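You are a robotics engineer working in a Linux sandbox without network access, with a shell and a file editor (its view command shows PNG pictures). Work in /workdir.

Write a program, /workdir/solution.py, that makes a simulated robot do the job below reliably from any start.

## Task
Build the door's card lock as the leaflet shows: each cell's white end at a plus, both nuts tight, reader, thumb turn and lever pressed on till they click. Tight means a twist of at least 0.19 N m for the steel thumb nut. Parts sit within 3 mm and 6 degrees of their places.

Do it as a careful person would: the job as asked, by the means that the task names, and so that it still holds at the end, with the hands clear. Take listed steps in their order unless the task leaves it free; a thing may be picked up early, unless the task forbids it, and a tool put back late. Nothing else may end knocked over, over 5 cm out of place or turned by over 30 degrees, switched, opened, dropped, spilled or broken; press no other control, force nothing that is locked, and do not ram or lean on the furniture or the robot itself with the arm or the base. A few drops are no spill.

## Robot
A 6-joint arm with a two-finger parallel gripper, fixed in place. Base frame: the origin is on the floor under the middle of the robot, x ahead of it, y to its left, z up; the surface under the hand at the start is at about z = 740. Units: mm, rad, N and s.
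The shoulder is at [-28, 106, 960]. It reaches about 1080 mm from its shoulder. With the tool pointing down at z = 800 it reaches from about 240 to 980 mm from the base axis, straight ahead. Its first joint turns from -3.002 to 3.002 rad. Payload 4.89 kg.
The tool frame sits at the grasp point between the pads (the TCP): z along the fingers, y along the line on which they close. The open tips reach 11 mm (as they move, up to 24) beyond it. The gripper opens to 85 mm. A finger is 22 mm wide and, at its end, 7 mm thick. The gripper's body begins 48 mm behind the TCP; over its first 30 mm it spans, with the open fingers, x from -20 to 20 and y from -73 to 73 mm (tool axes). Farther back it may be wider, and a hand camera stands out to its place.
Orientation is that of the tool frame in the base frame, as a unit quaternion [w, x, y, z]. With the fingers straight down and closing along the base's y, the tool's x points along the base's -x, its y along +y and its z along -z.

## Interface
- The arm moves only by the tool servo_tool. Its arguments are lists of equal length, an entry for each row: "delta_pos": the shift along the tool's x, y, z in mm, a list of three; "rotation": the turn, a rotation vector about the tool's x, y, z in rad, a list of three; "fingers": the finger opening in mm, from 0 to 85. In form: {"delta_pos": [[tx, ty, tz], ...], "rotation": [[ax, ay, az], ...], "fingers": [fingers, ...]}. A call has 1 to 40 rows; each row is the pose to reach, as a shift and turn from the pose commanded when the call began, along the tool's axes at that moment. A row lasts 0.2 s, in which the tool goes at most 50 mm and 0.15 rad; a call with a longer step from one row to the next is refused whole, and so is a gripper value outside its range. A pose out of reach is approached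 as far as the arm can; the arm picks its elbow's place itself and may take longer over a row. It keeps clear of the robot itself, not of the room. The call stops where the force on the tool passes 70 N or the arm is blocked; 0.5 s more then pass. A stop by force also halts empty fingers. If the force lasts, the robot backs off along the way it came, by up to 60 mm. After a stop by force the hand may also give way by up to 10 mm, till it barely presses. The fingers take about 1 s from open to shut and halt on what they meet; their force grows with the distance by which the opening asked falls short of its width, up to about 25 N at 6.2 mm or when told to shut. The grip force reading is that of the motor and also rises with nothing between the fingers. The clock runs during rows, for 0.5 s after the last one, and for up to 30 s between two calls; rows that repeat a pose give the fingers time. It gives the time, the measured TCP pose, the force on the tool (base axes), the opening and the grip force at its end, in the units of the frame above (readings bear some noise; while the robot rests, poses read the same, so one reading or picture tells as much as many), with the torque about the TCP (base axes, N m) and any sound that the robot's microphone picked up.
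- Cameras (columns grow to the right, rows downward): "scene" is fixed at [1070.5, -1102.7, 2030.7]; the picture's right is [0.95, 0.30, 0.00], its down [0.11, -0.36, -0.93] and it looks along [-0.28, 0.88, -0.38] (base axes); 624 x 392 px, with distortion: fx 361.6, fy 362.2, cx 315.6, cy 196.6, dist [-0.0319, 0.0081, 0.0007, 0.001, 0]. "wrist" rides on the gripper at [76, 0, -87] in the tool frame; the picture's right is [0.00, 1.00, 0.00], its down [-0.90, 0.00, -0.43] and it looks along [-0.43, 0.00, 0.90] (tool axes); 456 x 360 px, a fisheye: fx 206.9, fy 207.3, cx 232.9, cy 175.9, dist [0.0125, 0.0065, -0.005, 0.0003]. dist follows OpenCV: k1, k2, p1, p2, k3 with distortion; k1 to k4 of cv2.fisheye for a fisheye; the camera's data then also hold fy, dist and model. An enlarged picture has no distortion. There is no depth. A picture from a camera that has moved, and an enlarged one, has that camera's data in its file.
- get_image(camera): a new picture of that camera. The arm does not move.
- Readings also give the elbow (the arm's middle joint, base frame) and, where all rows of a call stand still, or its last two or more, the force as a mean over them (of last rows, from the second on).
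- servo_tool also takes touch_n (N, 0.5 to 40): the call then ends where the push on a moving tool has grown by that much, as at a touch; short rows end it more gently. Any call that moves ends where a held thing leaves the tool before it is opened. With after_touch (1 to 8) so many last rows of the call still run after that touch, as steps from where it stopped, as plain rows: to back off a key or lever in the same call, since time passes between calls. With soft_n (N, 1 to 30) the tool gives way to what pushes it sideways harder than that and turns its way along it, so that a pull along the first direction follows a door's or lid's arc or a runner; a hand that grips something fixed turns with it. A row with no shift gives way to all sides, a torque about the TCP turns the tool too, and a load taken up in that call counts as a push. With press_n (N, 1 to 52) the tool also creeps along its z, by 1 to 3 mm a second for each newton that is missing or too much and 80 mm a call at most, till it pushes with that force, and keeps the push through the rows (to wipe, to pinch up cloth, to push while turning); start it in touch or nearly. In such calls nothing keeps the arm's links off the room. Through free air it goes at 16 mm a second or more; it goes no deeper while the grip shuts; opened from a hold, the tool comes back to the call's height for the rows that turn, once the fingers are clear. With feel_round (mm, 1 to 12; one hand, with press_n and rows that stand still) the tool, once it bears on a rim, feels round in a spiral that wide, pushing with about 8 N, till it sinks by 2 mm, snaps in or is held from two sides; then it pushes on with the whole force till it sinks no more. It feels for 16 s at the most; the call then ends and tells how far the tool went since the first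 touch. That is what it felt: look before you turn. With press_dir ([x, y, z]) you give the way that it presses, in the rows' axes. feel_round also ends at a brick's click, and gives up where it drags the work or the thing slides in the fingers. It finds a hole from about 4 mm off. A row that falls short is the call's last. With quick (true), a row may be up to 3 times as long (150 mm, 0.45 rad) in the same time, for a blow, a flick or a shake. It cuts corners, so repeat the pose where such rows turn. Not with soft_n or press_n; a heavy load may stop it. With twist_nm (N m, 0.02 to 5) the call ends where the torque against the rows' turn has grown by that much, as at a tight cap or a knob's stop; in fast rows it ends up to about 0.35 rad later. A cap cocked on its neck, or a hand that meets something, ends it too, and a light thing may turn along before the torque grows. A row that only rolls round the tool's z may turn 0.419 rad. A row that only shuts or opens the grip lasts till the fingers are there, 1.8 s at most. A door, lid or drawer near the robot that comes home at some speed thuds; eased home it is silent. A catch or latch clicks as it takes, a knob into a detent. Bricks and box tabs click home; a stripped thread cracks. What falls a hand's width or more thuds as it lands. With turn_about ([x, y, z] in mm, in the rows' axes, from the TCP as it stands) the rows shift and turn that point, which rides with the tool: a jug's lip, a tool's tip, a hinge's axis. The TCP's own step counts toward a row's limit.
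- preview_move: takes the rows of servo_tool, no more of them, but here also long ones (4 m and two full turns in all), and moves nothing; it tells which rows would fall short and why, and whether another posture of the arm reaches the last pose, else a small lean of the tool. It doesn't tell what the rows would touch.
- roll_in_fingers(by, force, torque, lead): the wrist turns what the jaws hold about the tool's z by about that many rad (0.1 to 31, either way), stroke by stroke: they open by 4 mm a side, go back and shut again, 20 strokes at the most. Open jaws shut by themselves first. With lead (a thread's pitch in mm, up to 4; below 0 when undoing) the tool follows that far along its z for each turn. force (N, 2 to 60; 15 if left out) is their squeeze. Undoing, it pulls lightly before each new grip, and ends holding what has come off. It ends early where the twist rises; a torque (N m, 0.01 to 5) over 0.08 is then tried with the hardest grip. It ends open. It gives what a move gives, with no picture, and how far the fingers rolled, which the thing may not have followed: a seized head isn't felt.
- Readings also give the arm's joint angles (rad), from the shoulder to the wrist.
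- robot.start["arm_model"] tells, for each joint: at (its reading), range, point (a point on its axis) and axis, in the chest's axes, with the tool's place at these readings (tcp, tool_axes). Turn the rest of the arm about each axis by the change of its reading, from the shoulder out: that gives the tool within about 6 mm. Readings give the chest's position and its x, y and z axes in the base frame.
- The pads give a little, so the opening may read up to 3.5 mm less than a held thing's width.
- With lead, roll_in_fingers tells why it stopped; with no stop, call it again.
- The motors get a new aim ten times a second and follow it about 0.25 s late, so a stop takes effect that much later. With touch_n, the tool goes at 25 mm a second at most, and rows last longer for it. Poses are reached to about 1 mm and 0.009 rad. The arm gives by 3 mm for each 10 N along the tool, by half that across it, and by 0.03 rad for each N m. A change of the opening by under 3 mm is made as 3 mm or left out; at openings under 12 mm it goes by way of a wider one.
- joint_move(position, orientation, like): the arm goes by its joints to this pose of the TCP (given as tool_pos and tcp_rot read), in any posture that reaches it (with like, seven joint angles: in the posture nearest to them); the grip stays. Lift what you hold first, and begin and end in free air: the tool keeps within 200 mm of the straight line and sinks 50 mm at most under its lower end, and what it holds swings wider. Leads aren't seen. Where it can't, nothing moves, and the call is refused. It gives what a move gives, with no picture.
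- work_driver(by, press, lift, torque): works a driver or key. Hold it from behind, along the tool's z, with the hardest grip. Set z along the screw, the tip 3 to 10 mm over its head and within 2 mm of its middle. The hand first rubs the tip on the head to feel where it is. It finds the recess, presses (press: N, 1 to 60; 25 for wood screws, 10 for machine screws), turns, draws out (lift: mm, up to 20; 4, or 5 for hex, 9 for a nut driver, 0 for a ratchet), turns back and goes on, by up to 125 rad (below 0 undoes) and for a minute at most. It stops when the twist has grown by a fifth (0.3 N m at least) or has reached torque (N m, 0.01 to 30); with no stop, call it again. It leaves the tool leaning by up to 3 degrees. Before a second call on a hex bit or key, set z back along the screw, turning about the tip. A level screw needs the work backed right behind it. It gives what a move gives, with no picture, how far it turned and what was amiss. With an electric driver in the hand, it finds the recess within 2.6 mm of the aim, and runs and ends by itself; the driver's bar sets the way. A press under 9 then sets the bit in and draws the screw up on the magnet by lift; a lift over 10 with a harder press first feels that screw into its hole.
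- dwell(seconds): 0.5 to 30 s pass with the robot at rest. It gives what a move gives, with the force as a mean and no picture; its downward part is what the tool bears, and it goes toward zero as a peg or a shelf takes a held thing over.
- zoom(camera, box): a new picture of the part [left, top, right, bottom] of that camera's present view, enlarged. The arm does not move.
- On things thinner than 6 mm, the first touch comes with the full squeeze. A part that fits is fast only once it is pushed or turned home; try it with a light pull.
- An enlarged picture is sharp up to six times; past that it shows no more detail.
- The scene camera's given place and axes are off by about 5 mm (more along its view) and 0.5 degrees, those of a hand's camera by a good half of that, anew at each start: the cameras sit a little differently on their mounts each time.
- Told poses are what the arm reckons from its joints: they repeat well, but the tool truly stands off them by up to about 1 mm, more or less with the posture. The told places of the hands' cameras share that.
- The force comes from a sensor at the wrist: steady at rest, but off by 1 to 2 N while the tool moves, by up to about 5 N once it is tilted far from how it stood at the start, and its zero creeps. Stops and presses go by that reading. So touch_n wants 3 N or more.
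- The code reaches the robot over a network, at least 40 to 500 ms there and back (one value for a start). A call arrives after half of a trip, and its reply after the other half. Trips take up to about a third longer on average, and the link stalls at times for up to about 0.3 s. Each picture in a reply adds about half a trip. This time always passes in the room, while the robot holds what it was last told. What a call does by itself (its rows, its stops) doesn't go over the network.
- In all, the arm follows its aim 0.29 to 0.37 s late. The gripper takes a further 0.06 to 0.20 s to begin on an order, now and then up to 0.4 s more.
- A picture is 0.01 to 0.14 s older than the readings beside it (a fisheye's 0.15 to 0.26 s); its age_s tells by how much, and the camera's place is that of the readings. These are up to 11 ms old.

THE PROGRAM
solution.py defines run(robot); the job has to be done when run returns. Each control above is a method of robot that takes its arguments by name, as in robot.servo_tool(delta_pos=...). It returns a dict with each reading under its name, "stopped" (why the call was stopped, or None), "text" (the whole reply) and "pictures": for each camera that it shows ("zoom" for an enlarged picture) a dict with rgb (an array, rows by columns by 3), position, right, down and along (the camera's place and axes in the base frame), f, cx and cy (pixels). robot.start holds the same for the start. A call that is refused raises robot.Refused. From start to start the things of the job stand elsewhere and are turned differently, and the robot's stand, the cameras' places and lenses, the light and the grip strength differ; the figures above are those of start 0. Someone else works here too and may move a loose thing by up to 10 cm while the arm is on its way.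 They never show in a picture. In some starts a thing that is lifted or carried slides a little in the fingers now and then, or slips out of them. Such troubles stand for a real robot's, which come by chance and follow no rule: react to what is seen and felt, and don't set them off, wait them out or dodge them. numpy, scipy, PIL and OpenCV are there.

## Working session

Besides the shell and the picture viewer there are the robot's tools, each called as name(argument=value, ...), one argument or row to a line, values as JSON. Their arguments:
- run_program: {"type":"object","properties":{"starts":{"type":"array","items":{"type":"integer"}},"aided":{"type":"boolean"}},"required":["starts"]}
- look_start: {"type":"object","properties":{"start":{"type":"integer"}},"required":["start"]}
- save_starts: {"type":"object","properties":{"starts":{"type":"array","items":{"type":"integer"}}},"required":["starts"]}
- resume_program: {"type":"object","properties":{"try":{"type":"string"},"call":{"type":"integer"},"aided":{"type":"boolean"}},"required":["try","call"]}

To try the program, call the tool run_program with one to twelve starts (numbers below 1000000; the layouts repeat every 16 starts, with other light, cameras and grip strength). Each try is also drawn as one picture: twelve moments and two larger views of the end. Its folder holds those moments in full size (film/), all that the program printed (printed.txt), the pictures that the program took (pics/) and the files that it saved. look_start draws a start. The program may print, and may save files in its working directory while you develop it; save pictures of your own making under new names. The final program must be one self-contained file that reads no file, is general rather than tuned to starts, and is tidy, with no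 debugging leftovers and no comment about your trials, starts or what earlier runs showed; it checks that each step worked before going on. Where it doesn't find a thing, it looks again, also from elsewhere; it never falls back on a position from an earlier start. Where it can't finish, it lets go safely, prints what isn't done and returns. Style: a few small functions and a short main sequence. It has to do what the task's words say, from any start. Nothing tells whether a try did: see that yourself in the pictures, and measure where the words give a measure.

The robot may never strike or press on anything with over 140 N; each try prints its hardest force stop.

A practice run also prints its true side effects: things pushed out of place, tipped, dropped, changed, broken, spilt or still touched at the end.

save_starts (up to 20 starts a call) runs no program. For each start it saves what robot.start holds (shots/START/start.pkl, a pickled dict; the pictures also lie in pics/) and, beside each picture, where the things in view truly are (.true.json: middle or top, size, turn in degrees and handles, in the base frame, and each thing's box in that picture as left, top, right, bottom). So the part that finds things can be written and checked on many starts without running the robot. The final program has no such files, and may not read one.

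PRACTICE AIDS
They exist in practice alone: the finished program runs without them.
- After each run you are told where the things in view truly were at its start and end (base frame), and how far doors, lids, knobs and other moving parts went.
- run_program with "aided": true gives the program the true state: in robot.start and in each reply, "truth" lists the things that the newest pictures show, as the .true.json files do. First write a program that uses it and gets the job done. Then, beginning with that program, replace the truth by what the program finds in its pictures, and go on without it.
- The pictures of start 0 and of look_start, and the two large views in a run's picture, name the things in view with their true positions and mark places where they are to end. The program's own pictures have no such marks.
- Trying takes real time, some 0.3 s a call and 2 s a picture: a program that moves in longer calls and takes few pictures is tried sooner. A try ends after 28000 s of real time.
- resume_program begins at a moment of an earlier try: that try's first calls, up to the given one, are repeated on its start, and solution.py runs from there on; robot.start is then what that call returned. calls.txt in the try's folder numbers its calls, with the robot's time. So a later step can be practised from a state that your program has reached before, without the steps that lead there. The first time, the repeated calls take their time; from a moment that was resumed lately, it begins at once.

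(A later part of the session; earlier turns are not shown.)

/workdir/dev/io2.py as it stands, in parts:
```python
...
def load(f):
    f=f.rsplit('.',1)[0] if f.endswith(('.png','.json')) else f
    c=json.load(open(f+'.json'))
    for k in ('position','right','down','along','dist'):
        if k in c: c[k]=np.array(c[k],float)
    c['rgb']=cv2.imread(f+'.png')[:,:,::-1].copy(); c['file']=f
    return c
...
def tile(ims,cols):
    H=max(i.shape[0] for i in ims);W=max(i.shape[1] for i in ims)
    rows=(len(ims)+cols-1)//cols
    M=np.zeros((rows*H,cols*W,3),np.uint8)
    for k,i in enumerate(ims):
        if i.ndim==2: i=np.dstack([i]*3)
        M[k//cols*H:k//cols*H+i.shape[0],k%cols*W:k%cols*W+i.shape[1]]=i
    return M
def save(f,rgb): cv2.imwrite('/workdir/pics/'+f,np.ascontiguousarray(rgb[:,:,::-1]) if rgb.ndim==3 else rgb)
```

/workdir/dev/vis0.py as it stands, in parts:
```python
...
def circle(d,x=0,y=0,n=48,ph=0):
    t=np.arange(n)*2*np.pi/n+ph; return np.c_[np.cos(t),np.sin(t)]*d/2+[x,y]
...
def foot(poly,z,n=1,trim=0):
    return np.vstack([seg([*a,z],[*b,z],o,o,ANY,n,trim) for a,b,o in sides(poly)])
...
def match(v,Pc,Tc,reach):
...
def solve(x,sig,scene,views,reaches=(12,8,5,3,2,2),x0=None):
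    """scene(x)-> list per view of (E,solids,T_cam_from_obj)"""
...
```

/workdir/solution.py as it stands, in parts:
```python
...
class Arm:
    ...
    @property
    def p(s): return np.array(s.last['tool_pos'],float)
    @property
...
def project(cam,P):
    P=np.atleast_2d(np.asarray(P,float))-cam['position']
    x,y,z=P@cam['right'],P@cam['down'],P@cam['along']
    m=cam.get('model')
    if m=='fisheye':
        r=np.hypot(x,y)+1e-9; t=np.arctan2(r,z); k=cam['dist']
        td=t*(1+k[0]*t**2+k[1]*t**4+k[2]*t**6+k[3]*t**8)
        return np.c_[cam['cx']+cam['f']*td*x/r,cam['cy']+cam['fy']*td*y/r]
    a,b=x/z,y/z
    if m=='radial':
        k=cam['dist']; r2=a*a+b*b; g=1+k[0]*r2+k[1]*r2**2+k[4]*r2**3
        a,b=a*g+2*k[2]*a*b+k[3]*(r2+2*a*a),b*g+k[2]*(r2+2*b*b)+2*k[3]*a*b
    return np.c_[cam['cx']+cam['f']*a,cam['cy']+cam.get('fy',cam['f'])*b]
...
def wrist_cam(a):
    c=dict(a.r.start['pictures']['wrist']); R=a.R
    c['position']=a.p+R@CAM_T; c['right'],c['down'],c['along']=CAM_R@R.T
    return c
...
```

View /workdir/pics/m.png

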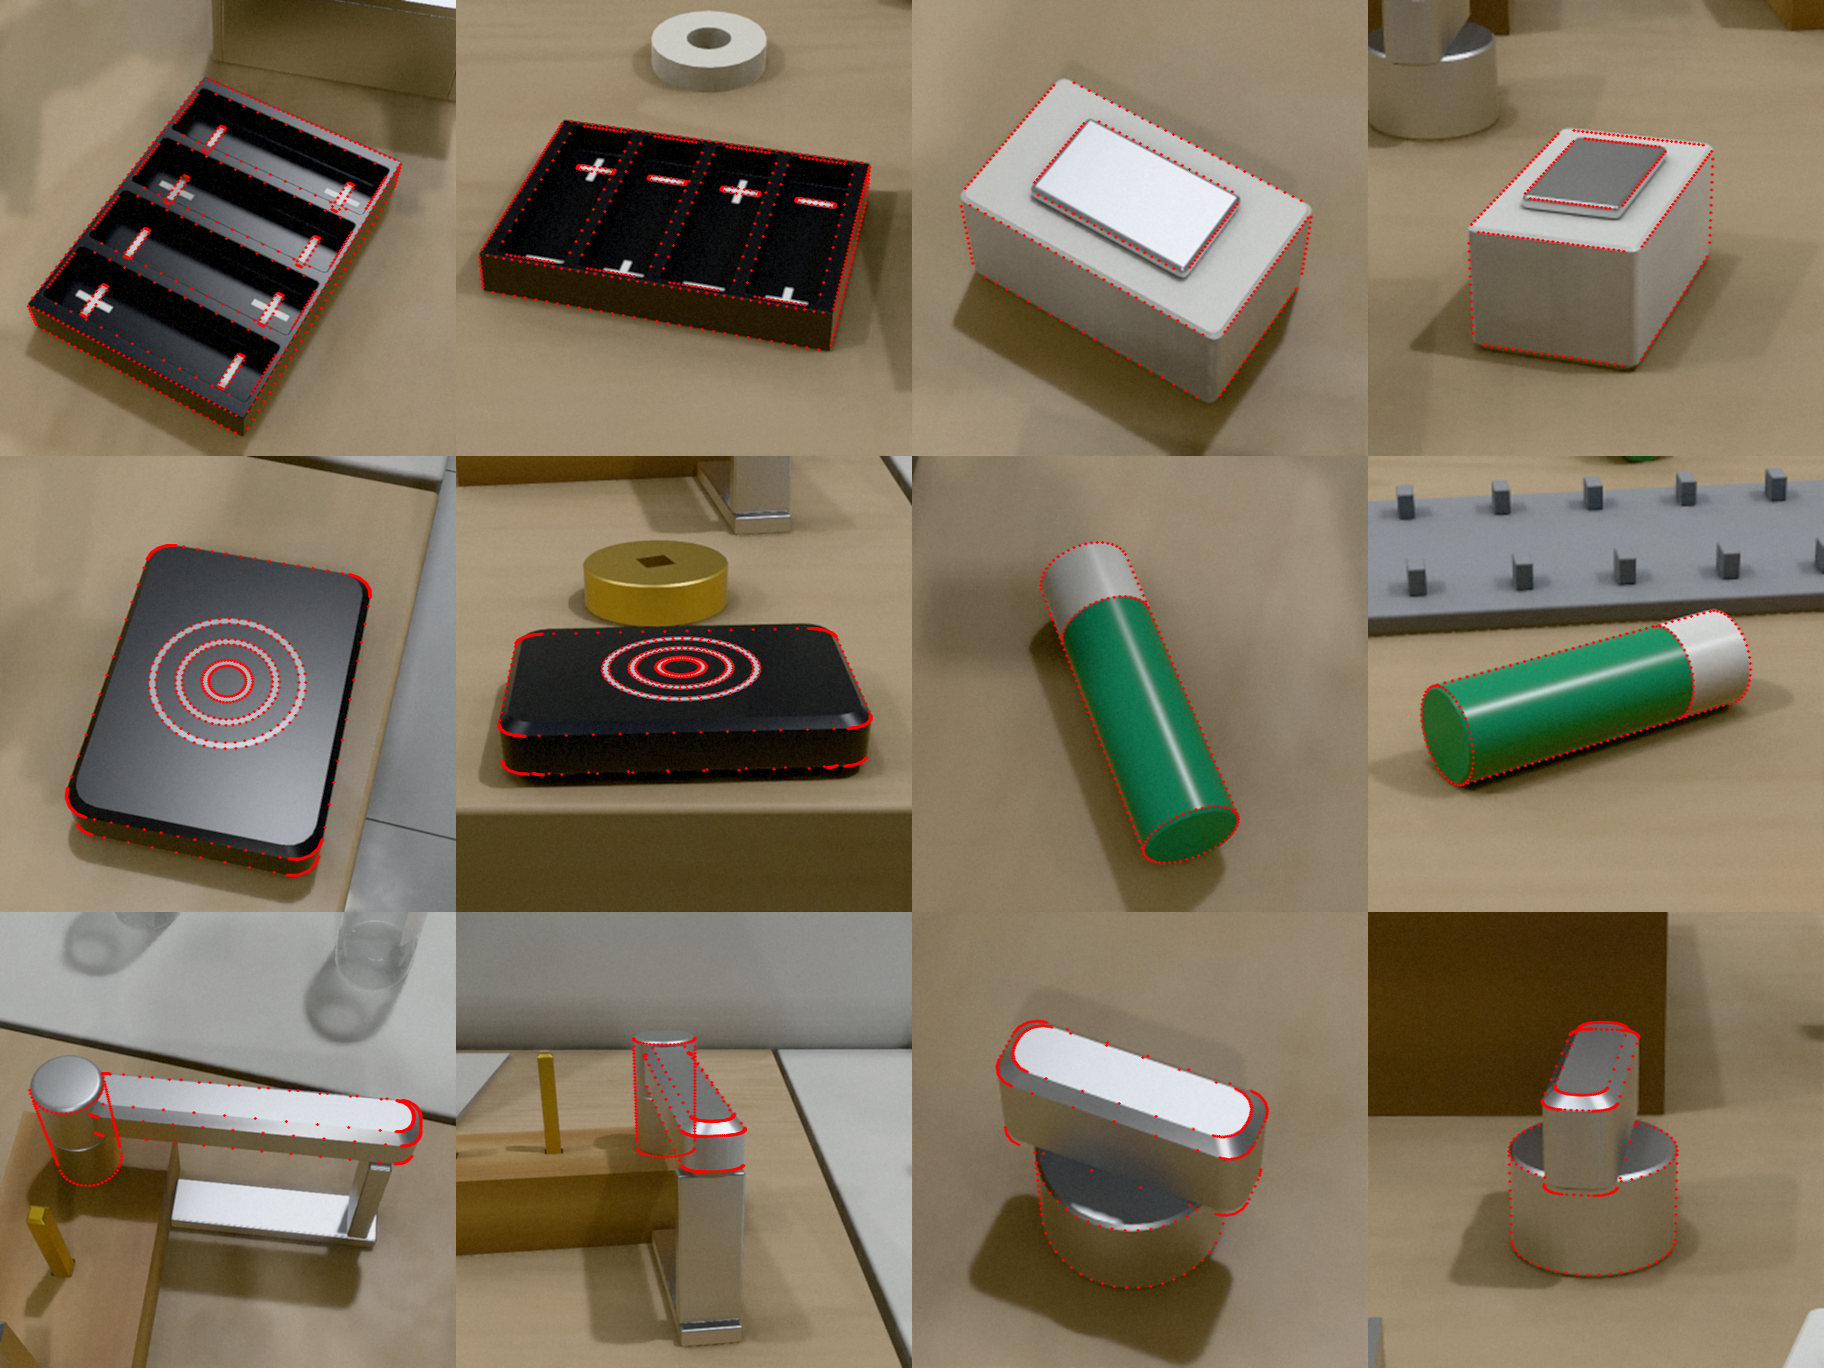

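```bash
cd /workdir
cat > dev/p1.py <<'E'
"""Builds the door's card lock as the leaflet shows.

Every part is a small 3D model that is found and fitted in the hand camera's pictures.
Poses are 4 x 4 matrices in the base frame; lengths are in mm, angles in rad.
"""
from dataclasses import dataclass, field
from itertools import product

import cv2
import numpy as np
from numpy.linalg import inv, norm
from scipy.spatial.transform import Rotation

PI = np.pi
UP = np.array([0.0, 0.0, 1.0])
TABLE = 740.0


class Trouble(Exception):
    """A step did not work out."""


# ---------------------------------------------------------------- poses

def pose(x=0.0, y=0.0, z=0.0, turn=(0, 0, 0)):
    T = np.eye(4)
    T[:3, :3] = Rotation.from_rotvec(turn).as_matrix()
    T[:3, 3] = x, y, z
    return T


def spin(yaw):
    return pose(turn=(0, 0, yaw))


def apply(T, points):
    return np.asarray(points, float) @ T[:3, :3].T + T[:3, 3]


def turn_of(T):
    return Rotation.from_matrix(T[:3, :3]).as_rotvec()


def unit(v):
    return v / (norm(v, axis=-1, keepdims=True) + 1e-12)


def wrap(angle):
    return (angle + PI) % (2 * PI) - PI


DOWN = pose(turn=(0, PI, 0))


def tool_pose(point, yaw, lean=(0, 0, 0)):
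    """The tool pointing down, its camera looking along yaw, then leant by a rotation vector."""
    return pose(*point, turn=lean) @ spin(yaw) @ DOWN


def yaw_and_lean(tool):
    axis = np.cross(-UP, tool[:3, 2])
    lean = unit(axis) * np.arctan2(norm(axis), -tool[2, 2])
    return turn_of(pose(turn=-lean) @ tool @ DOWN)[2], lean


# ---------------------------------------------------------------- shapes

@dataclass
class Shape:
    """Edge samples (point, tangent, the two faces' normals, is it only an outline) and convex solids."""
    edges: np.ndarray = field(default_factory=lambda: np.zeros((0, 13)))
    solids: list = field(default_factory=list)

    def __add__(self, other):
        return Shape(np.vstack([self.edges, other.edges]), self.solids + other.solids)

    def moved(self, T):
        edges = self.edges.copy()
        edges[:, :12] = (edges[:, :12].reshape(-1, 3) @ T[:3, :3].T).reshape(-1, 12)
        edges[:, :3] += T[:3, 3]
        return Shape(edges, [planes @ inv(T) for planes in self.solids])

    def bulk(self):
        return Shape(solids=self.solids)

    def hides(self, points, eye):
        """Which points a solid hides from the eye."""
        hidden = np.zeros(len(points), bool)
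        for planes in self.solids:
            gap = points @ planes[:, :3].T + planes[:, 3] + 0.15
            rate = (eye - points) @ planes[:, :3].T + 1e-9
            enter = np.where(rate < 0, -gap / rate, 0).max(1)
            hidden |= np.maximum(enter, 0) < np.minimum(np.where(rate > 0, -gap / rate, 1).min(1), 1)
        return hidden

    def seen_from(self, eye):
        ray = eye - self.edges[:, :3]
        a, b = (ray * self.edges[:, 6:9]).sum(1) > 0, (ray * self.edges[:, 9:12]).sum(1) > 0
        edges = self.edges[np.where(self.edges[:, 12] > 0, a ^ b, a | b)]
        return edges[~self.hides(edges[:, :3], eye)]

    def distance(self, points):
        """About how near the points come to the solids; below 0 inside."""
        return min([(points @ p[:, :3].T + p[:, 3]).max(1).min() for p in self.solids], default=1e3)


def outline(a, b, r=0, at=(0, 0), facets=12):
    """The corners, anticlockwise, of an a x b rectangle rounded by r."""
    r = min(r, a / 2, b / 2)
    arcs = []
    for k, sign in enumerate([(1, 1), (-1, 1), (-1, -1), (1, -1)]):
        t = (k + np.linspace(0, 1, facets + 1)) * PI / 2
        arcs.append(np.multiply(sign, [a / 2 - r, b / 2 - r]) + r * np.c_[np.cos(t), np.sin(t)])
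    corners = np.vstack(arcs)
    return corners[norm(corners - np.roll(corners, 1, 0), axis=1) > 1e-6] + at


def edge_samples(starts, ends, faces1, faces2, step, outline_only=False):
    rows = []
    for a, b, n1, n2 in zip(*np.broadcast_arrays(starts, ends, faces1, faces2)):
        count = max(1, round(norm(b - a) / step))
        points = a + ((np.arange(count) + 0.5) / count)[:, None] * (b - a)
        rows.append(np.c_[points, np.tile(np.r_[unit(b - a), n1, n2, outline_only], (count, 1))])
    return np.vstack(rows)


def body(a, b, r, z0, z1, chamfer=0, at=(0, 0), facets=12, step=1.0):
    """An upright prism on a rounded rectangle, with an optional chamfer round its top."""
    levels = [(z0, 0), (z1 - chamfer, 0)] + [(z1, chamfer)] * (chamfer > 0)
    rings = [np.insert(outline(a - 2 * inset, b - 2 * inset, r, at, facets), 2, z, 1) for z, inset in levels]
    walls = [unit(np.cross(np.roll(low, -1, 0) - low, high - low)) for low, high in zip(rings, rings[1:])]
    faces = [-UP] + walls + [UP]
    edges = [edge_samples(ring, np.roll(ring, -1, 0), below, above, step)
             for ring, below, above in zip(rings, faces, faces[1:])]
    edges.append(edge_samples(rings[0], rings[1], np.roll(walls[0], 1, 0), walls[0], step, r > 0))
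    planes = [np.c_[wall, -(wall * ring).sum(1)] for wall, ring in zip(walls, rings)]
    return Shape(np.vstack(edges), [np.vstack(planes + [[0, 0, 1, -z1], [0, 0, -1, z0]])])


def rod(d, z0, z1, chamfer=0, at=(0, 0), facets=12):
    return body(d, d, d / 2, z0, z1, chamfer, at, facets)


def mark(a, b, r, z, at=(0, 0), step=0.7):
    """The rim of a hole or of a printed mark on a level face."""
    ring = np.insert(outline(a, b, r, at, 8), 2, z, 1)
    return Shape(edge_samples(ring, np.roll(ring, -1, 0), UP, UP, step))


def ring(d, z, at=(0, 0)):
    return mark(d, d, d / 2, z, at)


def joined(shapes):
    return sum(shapes, Shape())


@dataclass
class Kind:
    """A kind of thing; its frame is under the middle of its foot."""
    name: str
    shape: Shape
    level: float      # height of the face by which it is searched
    patches: list     # (colour, outline) on that face
    symmetry: int     # ways round that are the same; 0 for a round thing


SLOTS = (-27, -9, 9, 27)
PLUS_SIDE = (1, -1, 1, -1)
STUDS, PINS = (-146, 146), ((-40, -19), (-16, 19))
HOLDER_AT, BOARD_AT, MOTOR_AT, LEVER_AT, TURN_AT = -92, -28, 12, 56, 106
LYING = pose(z=7.1, turn=(0, PI / 2, 0))

DOOR = Kind("door", joined(
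    [body(316, 59, 0, -10, 0, step=2), body(350, 110, 0, -50, -10, step=4),
     mark(77.2, 55.6, 0, 0, (HOLDER_AT, 0), 2), mark(25.2, 41.2, 0, 0, (MOTOR_AT, 0), 1.5),
     mark(8.6, 8.6, 0, 0, (LEVER_AT, 0)), mark(6.6, 6.6, 0, 0, (TURN_AT, 0))]
    + [rod(8, 0, 3.2, 0, at, 4) + rod(4, 3.2, 11.2, 0.8, at, 3) for at in PINS]
    + [rod(10, 0, 16, 0, (u, 0), 4) + rod(6, 16, 32, 1, (u, 0), 4) for u in STUDS]),
    0, [("grey", outline(316, 59))], 1)
LONG = Kind("long spindle", body(8, 8, 0, 0, 75, 1.2), 75, [("grey", outline(7, 7))], 4)
SHORT = Kind("short spindle", body(6, 6, 0, 0, 62, 1), 62, [("yellow", outline(6, 6))], 4)
MOTOR = Kind("clutch motor", body(24, 40, 1, 0, 18, facets=2) + body(14, 24, 0.6, 18, 20, facets=1),
             18, [("grey", outline(24, 40))], 2)
CASSETTE = Kind("spring cassette", rod(42, 0, 12, 0.5) + mark(9, 9, 0, 12, step=0.4),
                12, [("yellow", outline(42, 42, 21))], 4)
HOLDER = Kind("cell holder", joined(
    [Shape(body(76, 54.4, 0, 0, 10).edges)]
    + [body(2.8, 54.4, 0, 0, 10, at=(u, 0)).bulk() for u in (-36.6, -18, 0, 18, 36.6)]
    + [body(76, 1.4, 0, 0, 10, at=(0, v)).bulk() for v in (-26.5, 26.5)]
    + [mark(9, 1.9, 0, 3.3, (u, 18 * side)) for u in SLOTS for side in (1, -1)]
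    + [mark(1.9, 9, 0, 3.3, (u, 18 * side)) for u, side in zip(SLOTS, PLUS_SIDE)]),
    10, [("grey", outline(76, 54.4))], 2)
BOARD = Kind("circuit board", joined(
    [body(40, 52, 0, 0, 1.6), body(16, 19.8, 0, 1.6, 11.6)]
    + [ring(5.2, 1.6, (12 * s, 19 * s)) + body(10, 7, 0, 1.6, 3.1, at=(11 * s, -18.5 * s)) for s in (1, -1)]),
    1.6, [("green", outline(40, 52))], 2)
CELL = Kind("cell", (rod(14.2, -25, 12.6) + rod(14.2, 12.6, 23.4) + rod(5, 23.4, 25, facets=3)).moved(LYING),
            7.1, [("green", outline(37.6, 14.2, at=(-6.2, 0))), ("grey", outline(10.8, 14.2, at=(18, 0)))], 1)
COVER = Kind("lock cover", joined(
    [body(324.2, 66, 0, 0, 29, step=2), mark(67.7, 45.7, 3, 29, (HOLDER_AT, 0), 1.5),
     ring(13.5, 29, (LEVER_AT, 0)), ring(10.6, 29, (TURN_AT, 0))] + [ring(6.8, 29, (u, 0)) for u in STUDS]),
    29, [("grey", outline(324, 66))], 1)
NUT = Kind("thumb nut", rod(27, 4, 14, facets=3) + rod(16, 0, 4).bulk() + ring(6.5, 14),
           14, [("grey", outline(27, 27, 13.5))], 12)
BUSH = Kind("nylon bush", rod(32, 0, 8) + ring(12.4, 8), 8, [("grey", outline(32, 32, 16))], 0)
READER = Kind("card reader", joined(
    [body(78, 56, 6, 3, 14, 2, facets=4), body(67, 45, 3, 0, 3, facets=2).bulk()]
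    + [ring(d + w, 14.3) for d in (10, 22, 34) for w in (-1.5, 1.5)]),
    14, [("grey", outline(78, 56, 6))], 2)
TURN = Kind("thumb turn", rod(24, 0, 14.3) + body(10, 32, 3, 14.3, 27.8, 1.5, facets=3),
            27, [("grey", outline(10, 32, 3))], 2)
LEVER = Kind("lever", rod(24, 0, 43, 1) + body(18, 117, 6, 28.3, 41.7, 3, at=(0, -55.5), facets=3),
             42, [("grey", outline(17, 125, 6, (0, -51)))], 1)
REST = Kind("cell rest", body(130, 56, 0, 0, 3, step=2), 3, [("grey", outline(130, 56))], 2)


# ---------------------------------------------------------------- pictures

class View:
    """One picture of the hand camera; `camera` is its pose, `cover` what hides things in it."""

    def __init__(self, picture, mount_error=np.eye(4), cover=Shape()):
        self.told = pose(*picture["position"], turn=Rotation.from_matrix(
            np.c_[picture["right"], picture["down"], picture["along"]]).as_rotvec())
        self.camera, self.cover = self.told @ mount_error, cover
        self.lens = picture
        self.rgb = np.asarray(picture["rgb"], np.float32)
        self.tones = cv2.GaussianBlur(12 * np.sqrt(self.rgb + 8), (0, 0), 0.8)
        self.grain = 0.2 + np.median(norm(self.tones[2:] - self.tones[:-2], axis=2)) / 2

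    def pixels(self, local):
        return lens_pixels(self.lens, local)

    def shows(self, local, margin=4):
        uv = self.pixels(local)
        return (local[:, 2] > 10) & (uv > margin).all(1) & (uv < np.subtract(self.rgb.shape[1::-1], margin + 1)).all(1)

    def nearest_edges(self, local, tangents, reach):
        """For points in the camera's frame: the nearest edge's pixel, the normal and how clear the edge is."""
        uv = self.pixels(local)
        along = unit(self.pixels(local + 0.1 * tangents) - uv)
        across = along[:, ::-1] * [1, -1]
        steps = np.arange(-np.ceil(reach) - 2, np.ceil(reach) + 3)
        slopes = []
        for shift in (-2, 0, 2):
            spots = ((uv + shift * along)[:, None] + steps[:, None] * across[:, None]).astype(np.float32)
            profile = cv2.remap(self.tones, spots, None, cv2.INTER_LINEAR, borderMode=cv2.BORDER_REPLICATE)
            slopes.append((profile[:, 2:] - profile[:, :-2]) / 2)
        slope = np.maximum(norm(np.mean(slopes, 0), axis=2) - 0.5 * norm(slopes[0] - slopes[2], axis=2) / 2, 0)
        before, here, after, steps = slope[:, :-2], slope[:, 1:-1], slope[:, 2:], steps[2:-2]
        merit = np.sqrt(here) * ((here >= before) & (here >= after)) * np.exp(-(steps / reach) ** 2)
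        best = np.arange(len(uv)), merit.argmax(1)
        a, b, c = before[best], here[best], after[best]
        offset = steps[best[1]] + np.clip(0.5 * (a - c) / np.minimum(a - 2 * b + c, -1e-6), -0.5, 0.5)
        clear = np.clip((b / self.grain - 1.2) / 2, 0, 1) * (merit[best] > 0)
        return uv + offset[:, None] * across, across, clear


def lens_pixels(lens, local):
    flat = local[:, :2] / np.maximum(local[:, 2:], 1e-3)
    if lens.get("model") == "fisheye":
        radius = norm(local[:, :2], axis=1, keepdims=True)
        angle = np.arctan2(radius, local[:, 2:])
        flat = unit(local[:, :2]) * angle * np.polyval([*lens["dist"][::-1], 1], angle ** 2)
    return flat * [lens["f"], lens.get("fy", lens["f"])] + [lens["cx"] - 0.5, lens["cy"] - 0.5]


def fit(shape, guess, views, slack, reach=1.5, mount_slack=(0,) * 6):
    """Moves a shape until its edges lie on those in the pictures.

    slack: how far off the guess may be along and about its own axes; reach: how far to look at first.
    With mount_slack the camera's mount is fitted too. Gives the pose, the share of the visible edges
    that were found, and the mount's correction.
    """
    scale = np.r_[slack, mount_slack]
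    x = np.zeros(12)

    def poses(x):
        d = x * scale
        return guess @ pose(*d[:3], d[3:6]), pose(*d[6:9], d[9:])

    def misses(x):
        T, mount = poses(x)
        return np.concatenate([((view.pixels(apply(inv(view.camera @ mount) @ T, points)) - found) * across).sum(1)
                               for view, points, found, across, _, _ in matches])

    for span in [reach * 0.7 ** k for k in range(12) if reach * 0.7 ** k > 0.4] + [0, 0]:
        T, mount = poses(x)
        matches = []
        for view in views:
            to_camera = inv(view.camera @ mount) @ T
            edges = shape.seen_from(inv(to_camera)[:3, 3])
            edges = edges[view.shows(apply(to_camera, edges[:, :3]))]
            edges = edges[~view.cover.hides(apply(T, edges[:, :3]), view.camera[:3, 3])]
            if len(edges):
                local = apply(to_camera, edges[:, :3])
                pixels = np.clip(span * view.lens["f"] / local[:, 2].mean(), 2, 40)
                found = view.nearest_edges(local, edges[:, 3:6] @ to_camera[:3, :3].T, pixels)
                matches.append((view, edges[:, :3], *found, np.full(len(edges), pixels)))
        if sum(len(match[1]) for match in matches) < 15:
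            return guess, 0.0, np.eye(4)
        clear, pixels = (np.concatenate([match[k] for match in matches]) for k in (4, 5))
        miss = misses(x)
        slopes = np.array([(misses(x + 1e-3 * e) - miss) / 1e-3 if s else 0 * miss
                           for e, s in zip(np.eye(12), scale)]).T
        step = np.zeros(12)
        for _ in range(6):
            weight = clear / (1 + (3 * (miss + slopes @ step) / pixels) ** 2) ** 1.5 / (pixels / 2) ** 2 / 2
            step = -np.linalg.solve(slopes.T @ (slopes * weight[:, None]) + np.eye(12), slopes.T @ (weight * miss) + x)
        x = x + step
    support = np.mean(clear * (np.abs(miss + slopes @ step) < 1.2))
    return poses(x)[0], support, poses(x)[1]
E
cat > dev/p3.py <<'E'


# ---------------------------------------------------------------- the arm

def tip_reach(opening):
    """How far the fingertips stand beyond the TCP."""
    return np.interp(opening, [0, 14, 24, 32, 42, 56, 66, 75, 85], [24.3, 24.6, 24.3, 23.6, 22.4, 19.9, 17.7, 14.9, 11.1])


def hand_boxes(opening):
    """The fingers and the gripper's body as boxes (x size, y size, y middle, z from, z to) in the tool frame."""
    tip = tip_reach(opening)
    layers = [(22, 7.5, 0, 5), (22, 15, 5, 36), (30, 34, 36, 60)]
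    return [(wide, thick, side * (opening + thick) / 2, tip - top, tip - low)
            for wide, thick, low, top in layers for side in (1, -1)] + [(42, 146, 0, -78, -48)]


def hand_shape(opening):
    return joined(body(a + 1, b + 1, 0, z0, z1 + 0.5, at=(0, y), step=99).bulk() for a, b, y, z0, z1 in hand_boxes(opening))


class Arm:
    """Moves the tool to poses in the base frame and takes pictures."""
    AXIS, SHOULDER, SIDEWAYS, WRIST, TOOL, STRETCH, ROLL = np.array([60.0, 0, 0]), 960, 134, 100, 242, 806, 2.9

    def __init__(self, robot):
        self.robot, self.state, self.opening = robot, robot.start, 85.0
        self.lens = robot.start["pictures"]["wrist"]
        self.mount = inv(self.tool) @ View(self.lens).told
        self.mount_error = np.eye(4)

    @property
    def tool(self):
        return pose(*self.state["tool_pos"], Rotation.from_quat(np.roll(self.state["tcp_rot"], -1)).as_rotvec())

    def posture(self, tool):
        """The first joint's angle, the wrist's roll and the distance from the shoulder to the wrist."""
        wrist = tool[:3, 3] - self.TOOL * tool[:3, 2] - self.AXIS - self.SHOULDER * UP
        swing = np.arctan2(wrist[1], wrist[0]) - np.arcsin(self.SIDEWAYS / max(norm(wrist[:2]), self.SIDEWAYS))
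        sideways = np.array([-np.sin(swing), np.cos(swing), 0])
        outward = unit(np.cross(tool[:3, 2], sideways))
        roll = np.arctan2(outward @ tool[:3, 1], -outward @ tool[:3, 0])
        return swing, roll, norm(wrist - self.SIDEWAYS * sideways - self.WRIST * outward)

    def reaches(self, tool):
        _, roll, stretch = self.posture(tool)
        return abs(roll) < self.ROLL and 200 < stretch < self.STRETCH

    def servo(self, poses, **options):
        steps = [inv(self.tool) @ T for T in poses]
        self.state = self.robot.servo_tool(delta_pos=[T[:3, 3].tolist() for T in steps],
                                           rotation=[turn_of(T).tolist() for T in steps],
                                           fingers=[self.opening] * len(steps), **options)
        return self.state["stopped"]

    def line(self, start, goal, speed):
        """Poses from start to goal, easing in and out; the wrist rolls the way that keeps it off its stops."""
        (yaw0, lean0), (yaw1, lean1) = yaw_and_lean(start), yaw_and_lean(goal)
        (swing0, roll0, _), (swing1, roll1, _) = self.posture(start), self.posture(goal)
        rough = wrap(swing1 - swing0) - (roll1 - roll0)
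        turn = rough + wrap(yaw1 - yaw0 - rough)
        shift = goal[:3, 3] - start[:3, 3]
        count = int(1.3 * max(norm(shift) / speed, (abs(turn) + norm(lean1 - lean0)) / 0.14)) + 1
        times = np.arange(1, count + 1) / count
        return [tool_pose(start[:3, 3] + t * shift, yaw0 + t * turn, lean0 + t * (lean1 - lean0))
                for t in times - 0.25 * np.sin(2 * PI * times) / (2 * PI)]

    def move(self, *goals, speed=48):
        rows, start = [], self.tool
        for goal in goals:
            rows, start = rows + self.line(start, goal, speed), goal
        while rows:
            count = 20 if len(rows) > 38 or norm(turn_of(inv(self.tool) @ rows[min(20, len(rows) - 1)])) > 1.2 else 38
            part, rows = rows[:count], rows[count:]
            if self.servo(part + part[-1:] * (1 if rows else 2)):
                raise Trouble(self.state["stopped"])

    def look(self, point=None, size=0):
        """A picture of `size` mm round a point, or of all that the hand camera sees."""
        cover = hand_shape(self.state["grip_width"]).moved(self.tool)
        if point is None:
            return View(self.robot.get_image(camera="wrist")["pictures"]["wrist"], self.mount_error, cover)
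        local = apply(inv(self.tool @ self.mount @ self.mount_error), [point])
        half = np.clip(self.lens["f"] * np.arctan(size / 2 / norm(local)), 20, 110)
        middle = np.clip(lens_pixels(self.lens, local)[0], half, np.subtract(self.lens["rgb"].shape[1::-1], half))
        reply = self.robot.zoom(camera="wrist", box=[*(middle - half).tolist(), *(middle + half).tolist()])
        return View(reply["pictures"]["zoom"], self.mount_error, cover)

    def viewpoint(self, point, distance, yaw=None):
        """The handiest pose from which the camera looks down on a point."""
        outward = unit((point - self.AXIS) * [1, 1, 0])
        wish = yaw_and_lean(self.tool)[0] if yaw is None else yaw
        for lean, turn in sorted(product(np.arange(0, 1.01, 0.1), np.arange(-PI, PI, PI / 8)),
                                 key=lambda c: 8 * c[0] + abs(c[1])):
            tool = tool_pose(point, wish + turn, lean * np.cross(outward, UP))
            tool = tool @ pose(*-self.mount[:3, 3] - distance * UP)
            if self.reaches(tool):
                return tool
        raise Trouble("there is no place to look from")
E
cat > dev/p2.py <<'E'


# ---------------------------------------------------------------- searching

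def colour_maps(rgb, wood):
    """How grey, green and yellow each pixel is, beside the colour of the table's wood."""
    r, g, b = np.moveaxis(np.log(rgb + 12), 2, 0)
    warm, leafy = r - b - wood[0], g - r - wood[1]
    green = np.clip((leafy - 0.3) / 0.15, 0, 1) * np.clip((g - b - 0.08) / 0.08, 0, 1)
    return {"green": green, "grey": np.clip((-warm - 0.1) / 0.12, 0, 1) * (1 - green),
            "yellow": np.clip((g - b - wood[0] - wood[1] - 0.15) / 0.2, 0, 1)}


def wood_colour(views):
    logs = np.log(np.vstack([view.rgb[::4, ::4].reshape(-1, 3) for view in views]) + 12)
    tints = np.c_[logs[:, 0] - logs[:, 2], logs[:, 1] - logs[:, 0]]
    return np.median(tints[(tints[:, 0] > 0.2) & (logs[:, 1] > 4)], axis=0)


def plan_view(views, frame, size, grid, colours, wood):
    """Edge directions and colours on the plane of a frame, as the pictures show them together."""
    nx, ny = (np.array(size) / grid / 2).astype(int)
    points = np.stack([*np.meshgrid(np.arange(-nx, nx + 1), np.arange(-ny, ny + 1)), np.zeros((2 * ny + 1, 2 * nx + 1))], 2)
    points = apply(frame, grid * points.reshape(-1, 3))
    total, weights = 0, 1e-3
    for view in views:
        local = apply(inv(view.camera), points)
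        shown = view.shows(local).reshape(2 * ny + 1, -1)
        if not shown.any():
            continue
        coarser = grid * view.lens["f"] / np.median(local[shown.ravel(), 2])
        spots = np.clip(view.pixels(local), -9, 9999).reshape(*shown.shape, 2).astype(np.float32)
        rgb = cv2.remap(cv2.GaussianBlur(view.rgb, (0, 0), max(0.5, 0.4 * coarser)), spots, None,
                        cv2.INTER_LINEAR, borderMode=cv2.BORDER_REPLICATE)
        dy, dx = np.gradient(np.log(rgb + 20), axis=(0, 1))
        strength = (dx * dx + dy * dy).sum(2) + 0.004
        maps = colour_maps(rgb, wood)
        layers = [(dx * dx - dy * dy).sum(2) / strength, 2 * (dx * dy).sum(2) / strength] + [maps[c] for c in colours]
        weight = cv2.distanceTransform(shown.astype(np.uint8), cv2.DIST_L1, 3).clip(0, 40 / grid)[..., None]
        total, weights = total + weight * np.dstack(layers), weights + weight
    return np.float32(total / weights + np.zeros((2 * ny + 1, 2 * nx + 1, 2 + len(colours))))


def template(kind, edges, yaw, grid, half):
    """What plan_view shows of a thing that is turned by yaw."""
    layers = np.zeros((2 * half + 1, 2 * half + 1, 2 + len(kind.patches)), np.float32)
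    turn = spin(yaw)[:2, :2].T
    x, y = np.round(edges[:, :2] @ turn / grid + half).astype(int).T
    angle = 2 * (np.arctan2(edges[:, 4], edges[:, 3]) + yaw)
    np.add.at(layers[..., :2], (y, x), -0.5 * np.c_[np.cos(angle), np.sin(angle)] / len(edges))
    for k, (_, corners) in enumerate(kind.patches):
        inside = cv2.fillPoly(np.zeros(layers.shape[:2], np.uint8), [np.int32((corners @ turn / grid + half) * 16)], 1, shift=4)
        around = cv2.dilate(inside, np.ones((7, 7), np.uint8)) - inside
        layers[..., 2 + k] = 0.5 * (inside / inside.sum() - around / around.sum()) / len(kind.patches)
    return layers


def candidates(kind, views, frame, size, wood, count):
    """The likeliest poses of a thing that stands on the frame's plane, within size round its origin."""
    edges = kind.shape.seen_from(1e5 * UP)
    edges = edges[(np.abs(edges[:, 2] - kind.level) < 3.5) & (np.abs(edges[:, 5]) < 0.5)]
    radius = norm(edges[:, :2], axis=1).max()
    grid = np.clip(radius / 18, 0.7, 4)
    half = int(radius / grid) + 5
    plan = plan_view(views, frame @ pose(z=kind.level), np.add(size, 2 * half * grid), grid,
                     [colour for colour, _ in kind.patches], wood)
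    span = 2 * PI / kind.symmetry if kind.symmetry else 1e-3
    yaws = np.linspace(0, span, int(span * radius / grid / 1.5) + 1, endpoint=False)
    best, best_yaw = -1, 0
    for yaw in yaws:
        score = cv2.matchTemplate(plan, template(kind, edges, yaw, grid, half), cv2.TM_CCORR)
        best, best_yaw = np.maximum(best, score), np.where(score > best, yaw, best_yaw)
    found = []
    for _ in range(count):
        row, column = np.unravel_index(best.argmax(), best.shape)
        x, y = (np.array([column, row]) - np.array(best.shape[::-1]) // 2) * grid
        found.append((float(best[row, column]), frame @ pose(x, y) @ spin(best_yaw[row, column])))
        cv2.circle(best, (int(column), int(row)), int(min(12, radius) / grid), -1, -1)
    return found
E
cat > dev/mk.sh <<'E'
#!/bin/bash
cd /workdir; cat dev/p[0-9].py > dev/lock.py; cat dev/lock.py $1 > solution.py
E
chmod +x dev/mk.sh; dev/mk.sh; cat > dev/t5.py <<'E'
import sys,time; sys.path.insert(0,'/workdir/dev')
from lock import *; from io2 import *
import pickle
np.set_printoptions(precision=2,suppress=True,linewidth=200)
class R: pass
ims=[]
for s in range(16):
    r=R(); r.start=pickle.load(open(f'shots/{s}/start.pkl','rb')); a=Arm(r)
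    v=View(a.lens); wood=wood_colour([v]); t=time.time()
    c=candidates(DOOR,[v],pose(*a.tool[:2,3],790),(1500,1500),wood,3)
    print(s,np.array(a.posture(a.tool)),r.start['joint angles'][0],r.start['joint angles'][-1],wood,[(round(k,2),T[:2,3].round().tolist(),round(np.degrees(turn_of(T)[2]))) for k,T in c],round(time.time()-t,1))
    m=colour_maps(v.rgb,wood); ims.append(np.hstack([v.rgb,255*np.dstack([m['yellow'],m['green'],m['grey']])]).astype(np.uint8))
save('m.png',cv2.resize(tile(ims[8:],2),None,fx=.9,fy=.9,interpolation=cv2.INTER_AREA))
E
python3 dev/t5.py
```

```text
Traceback (most recent call last):
  File "/workdir/dev/t5.py", line 2, in <module>
    from lock import *; from io2 import *
    ^^^^^^^^^^^^^^^^^^
  File "/workdir/dev/lock.py", line 213, in <module>
    LEVER = Kind("lever", rod(24, 0, 43, 1) + body(18, 117, 6, 28.3, 41.7, 3, at=(0, -55.5), facets=3),
                                              ~~~~^^^^^^^^^^^^^^^^^^^^^^^^^^^^^^^^^^^^^^^^^^^^^^^^^^^^
  File "/workdir/dev/lock.py", line 131, in body
    walls = [unit(np.cross(np.roll(low, -1, 0) - low, high - low)) for low, high in zip(rings, rings[1:])]
                                                      ~~~~~^~~~~
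ValueError: operands could not be broadcast together with shapes (14,3) (16,3) 
```

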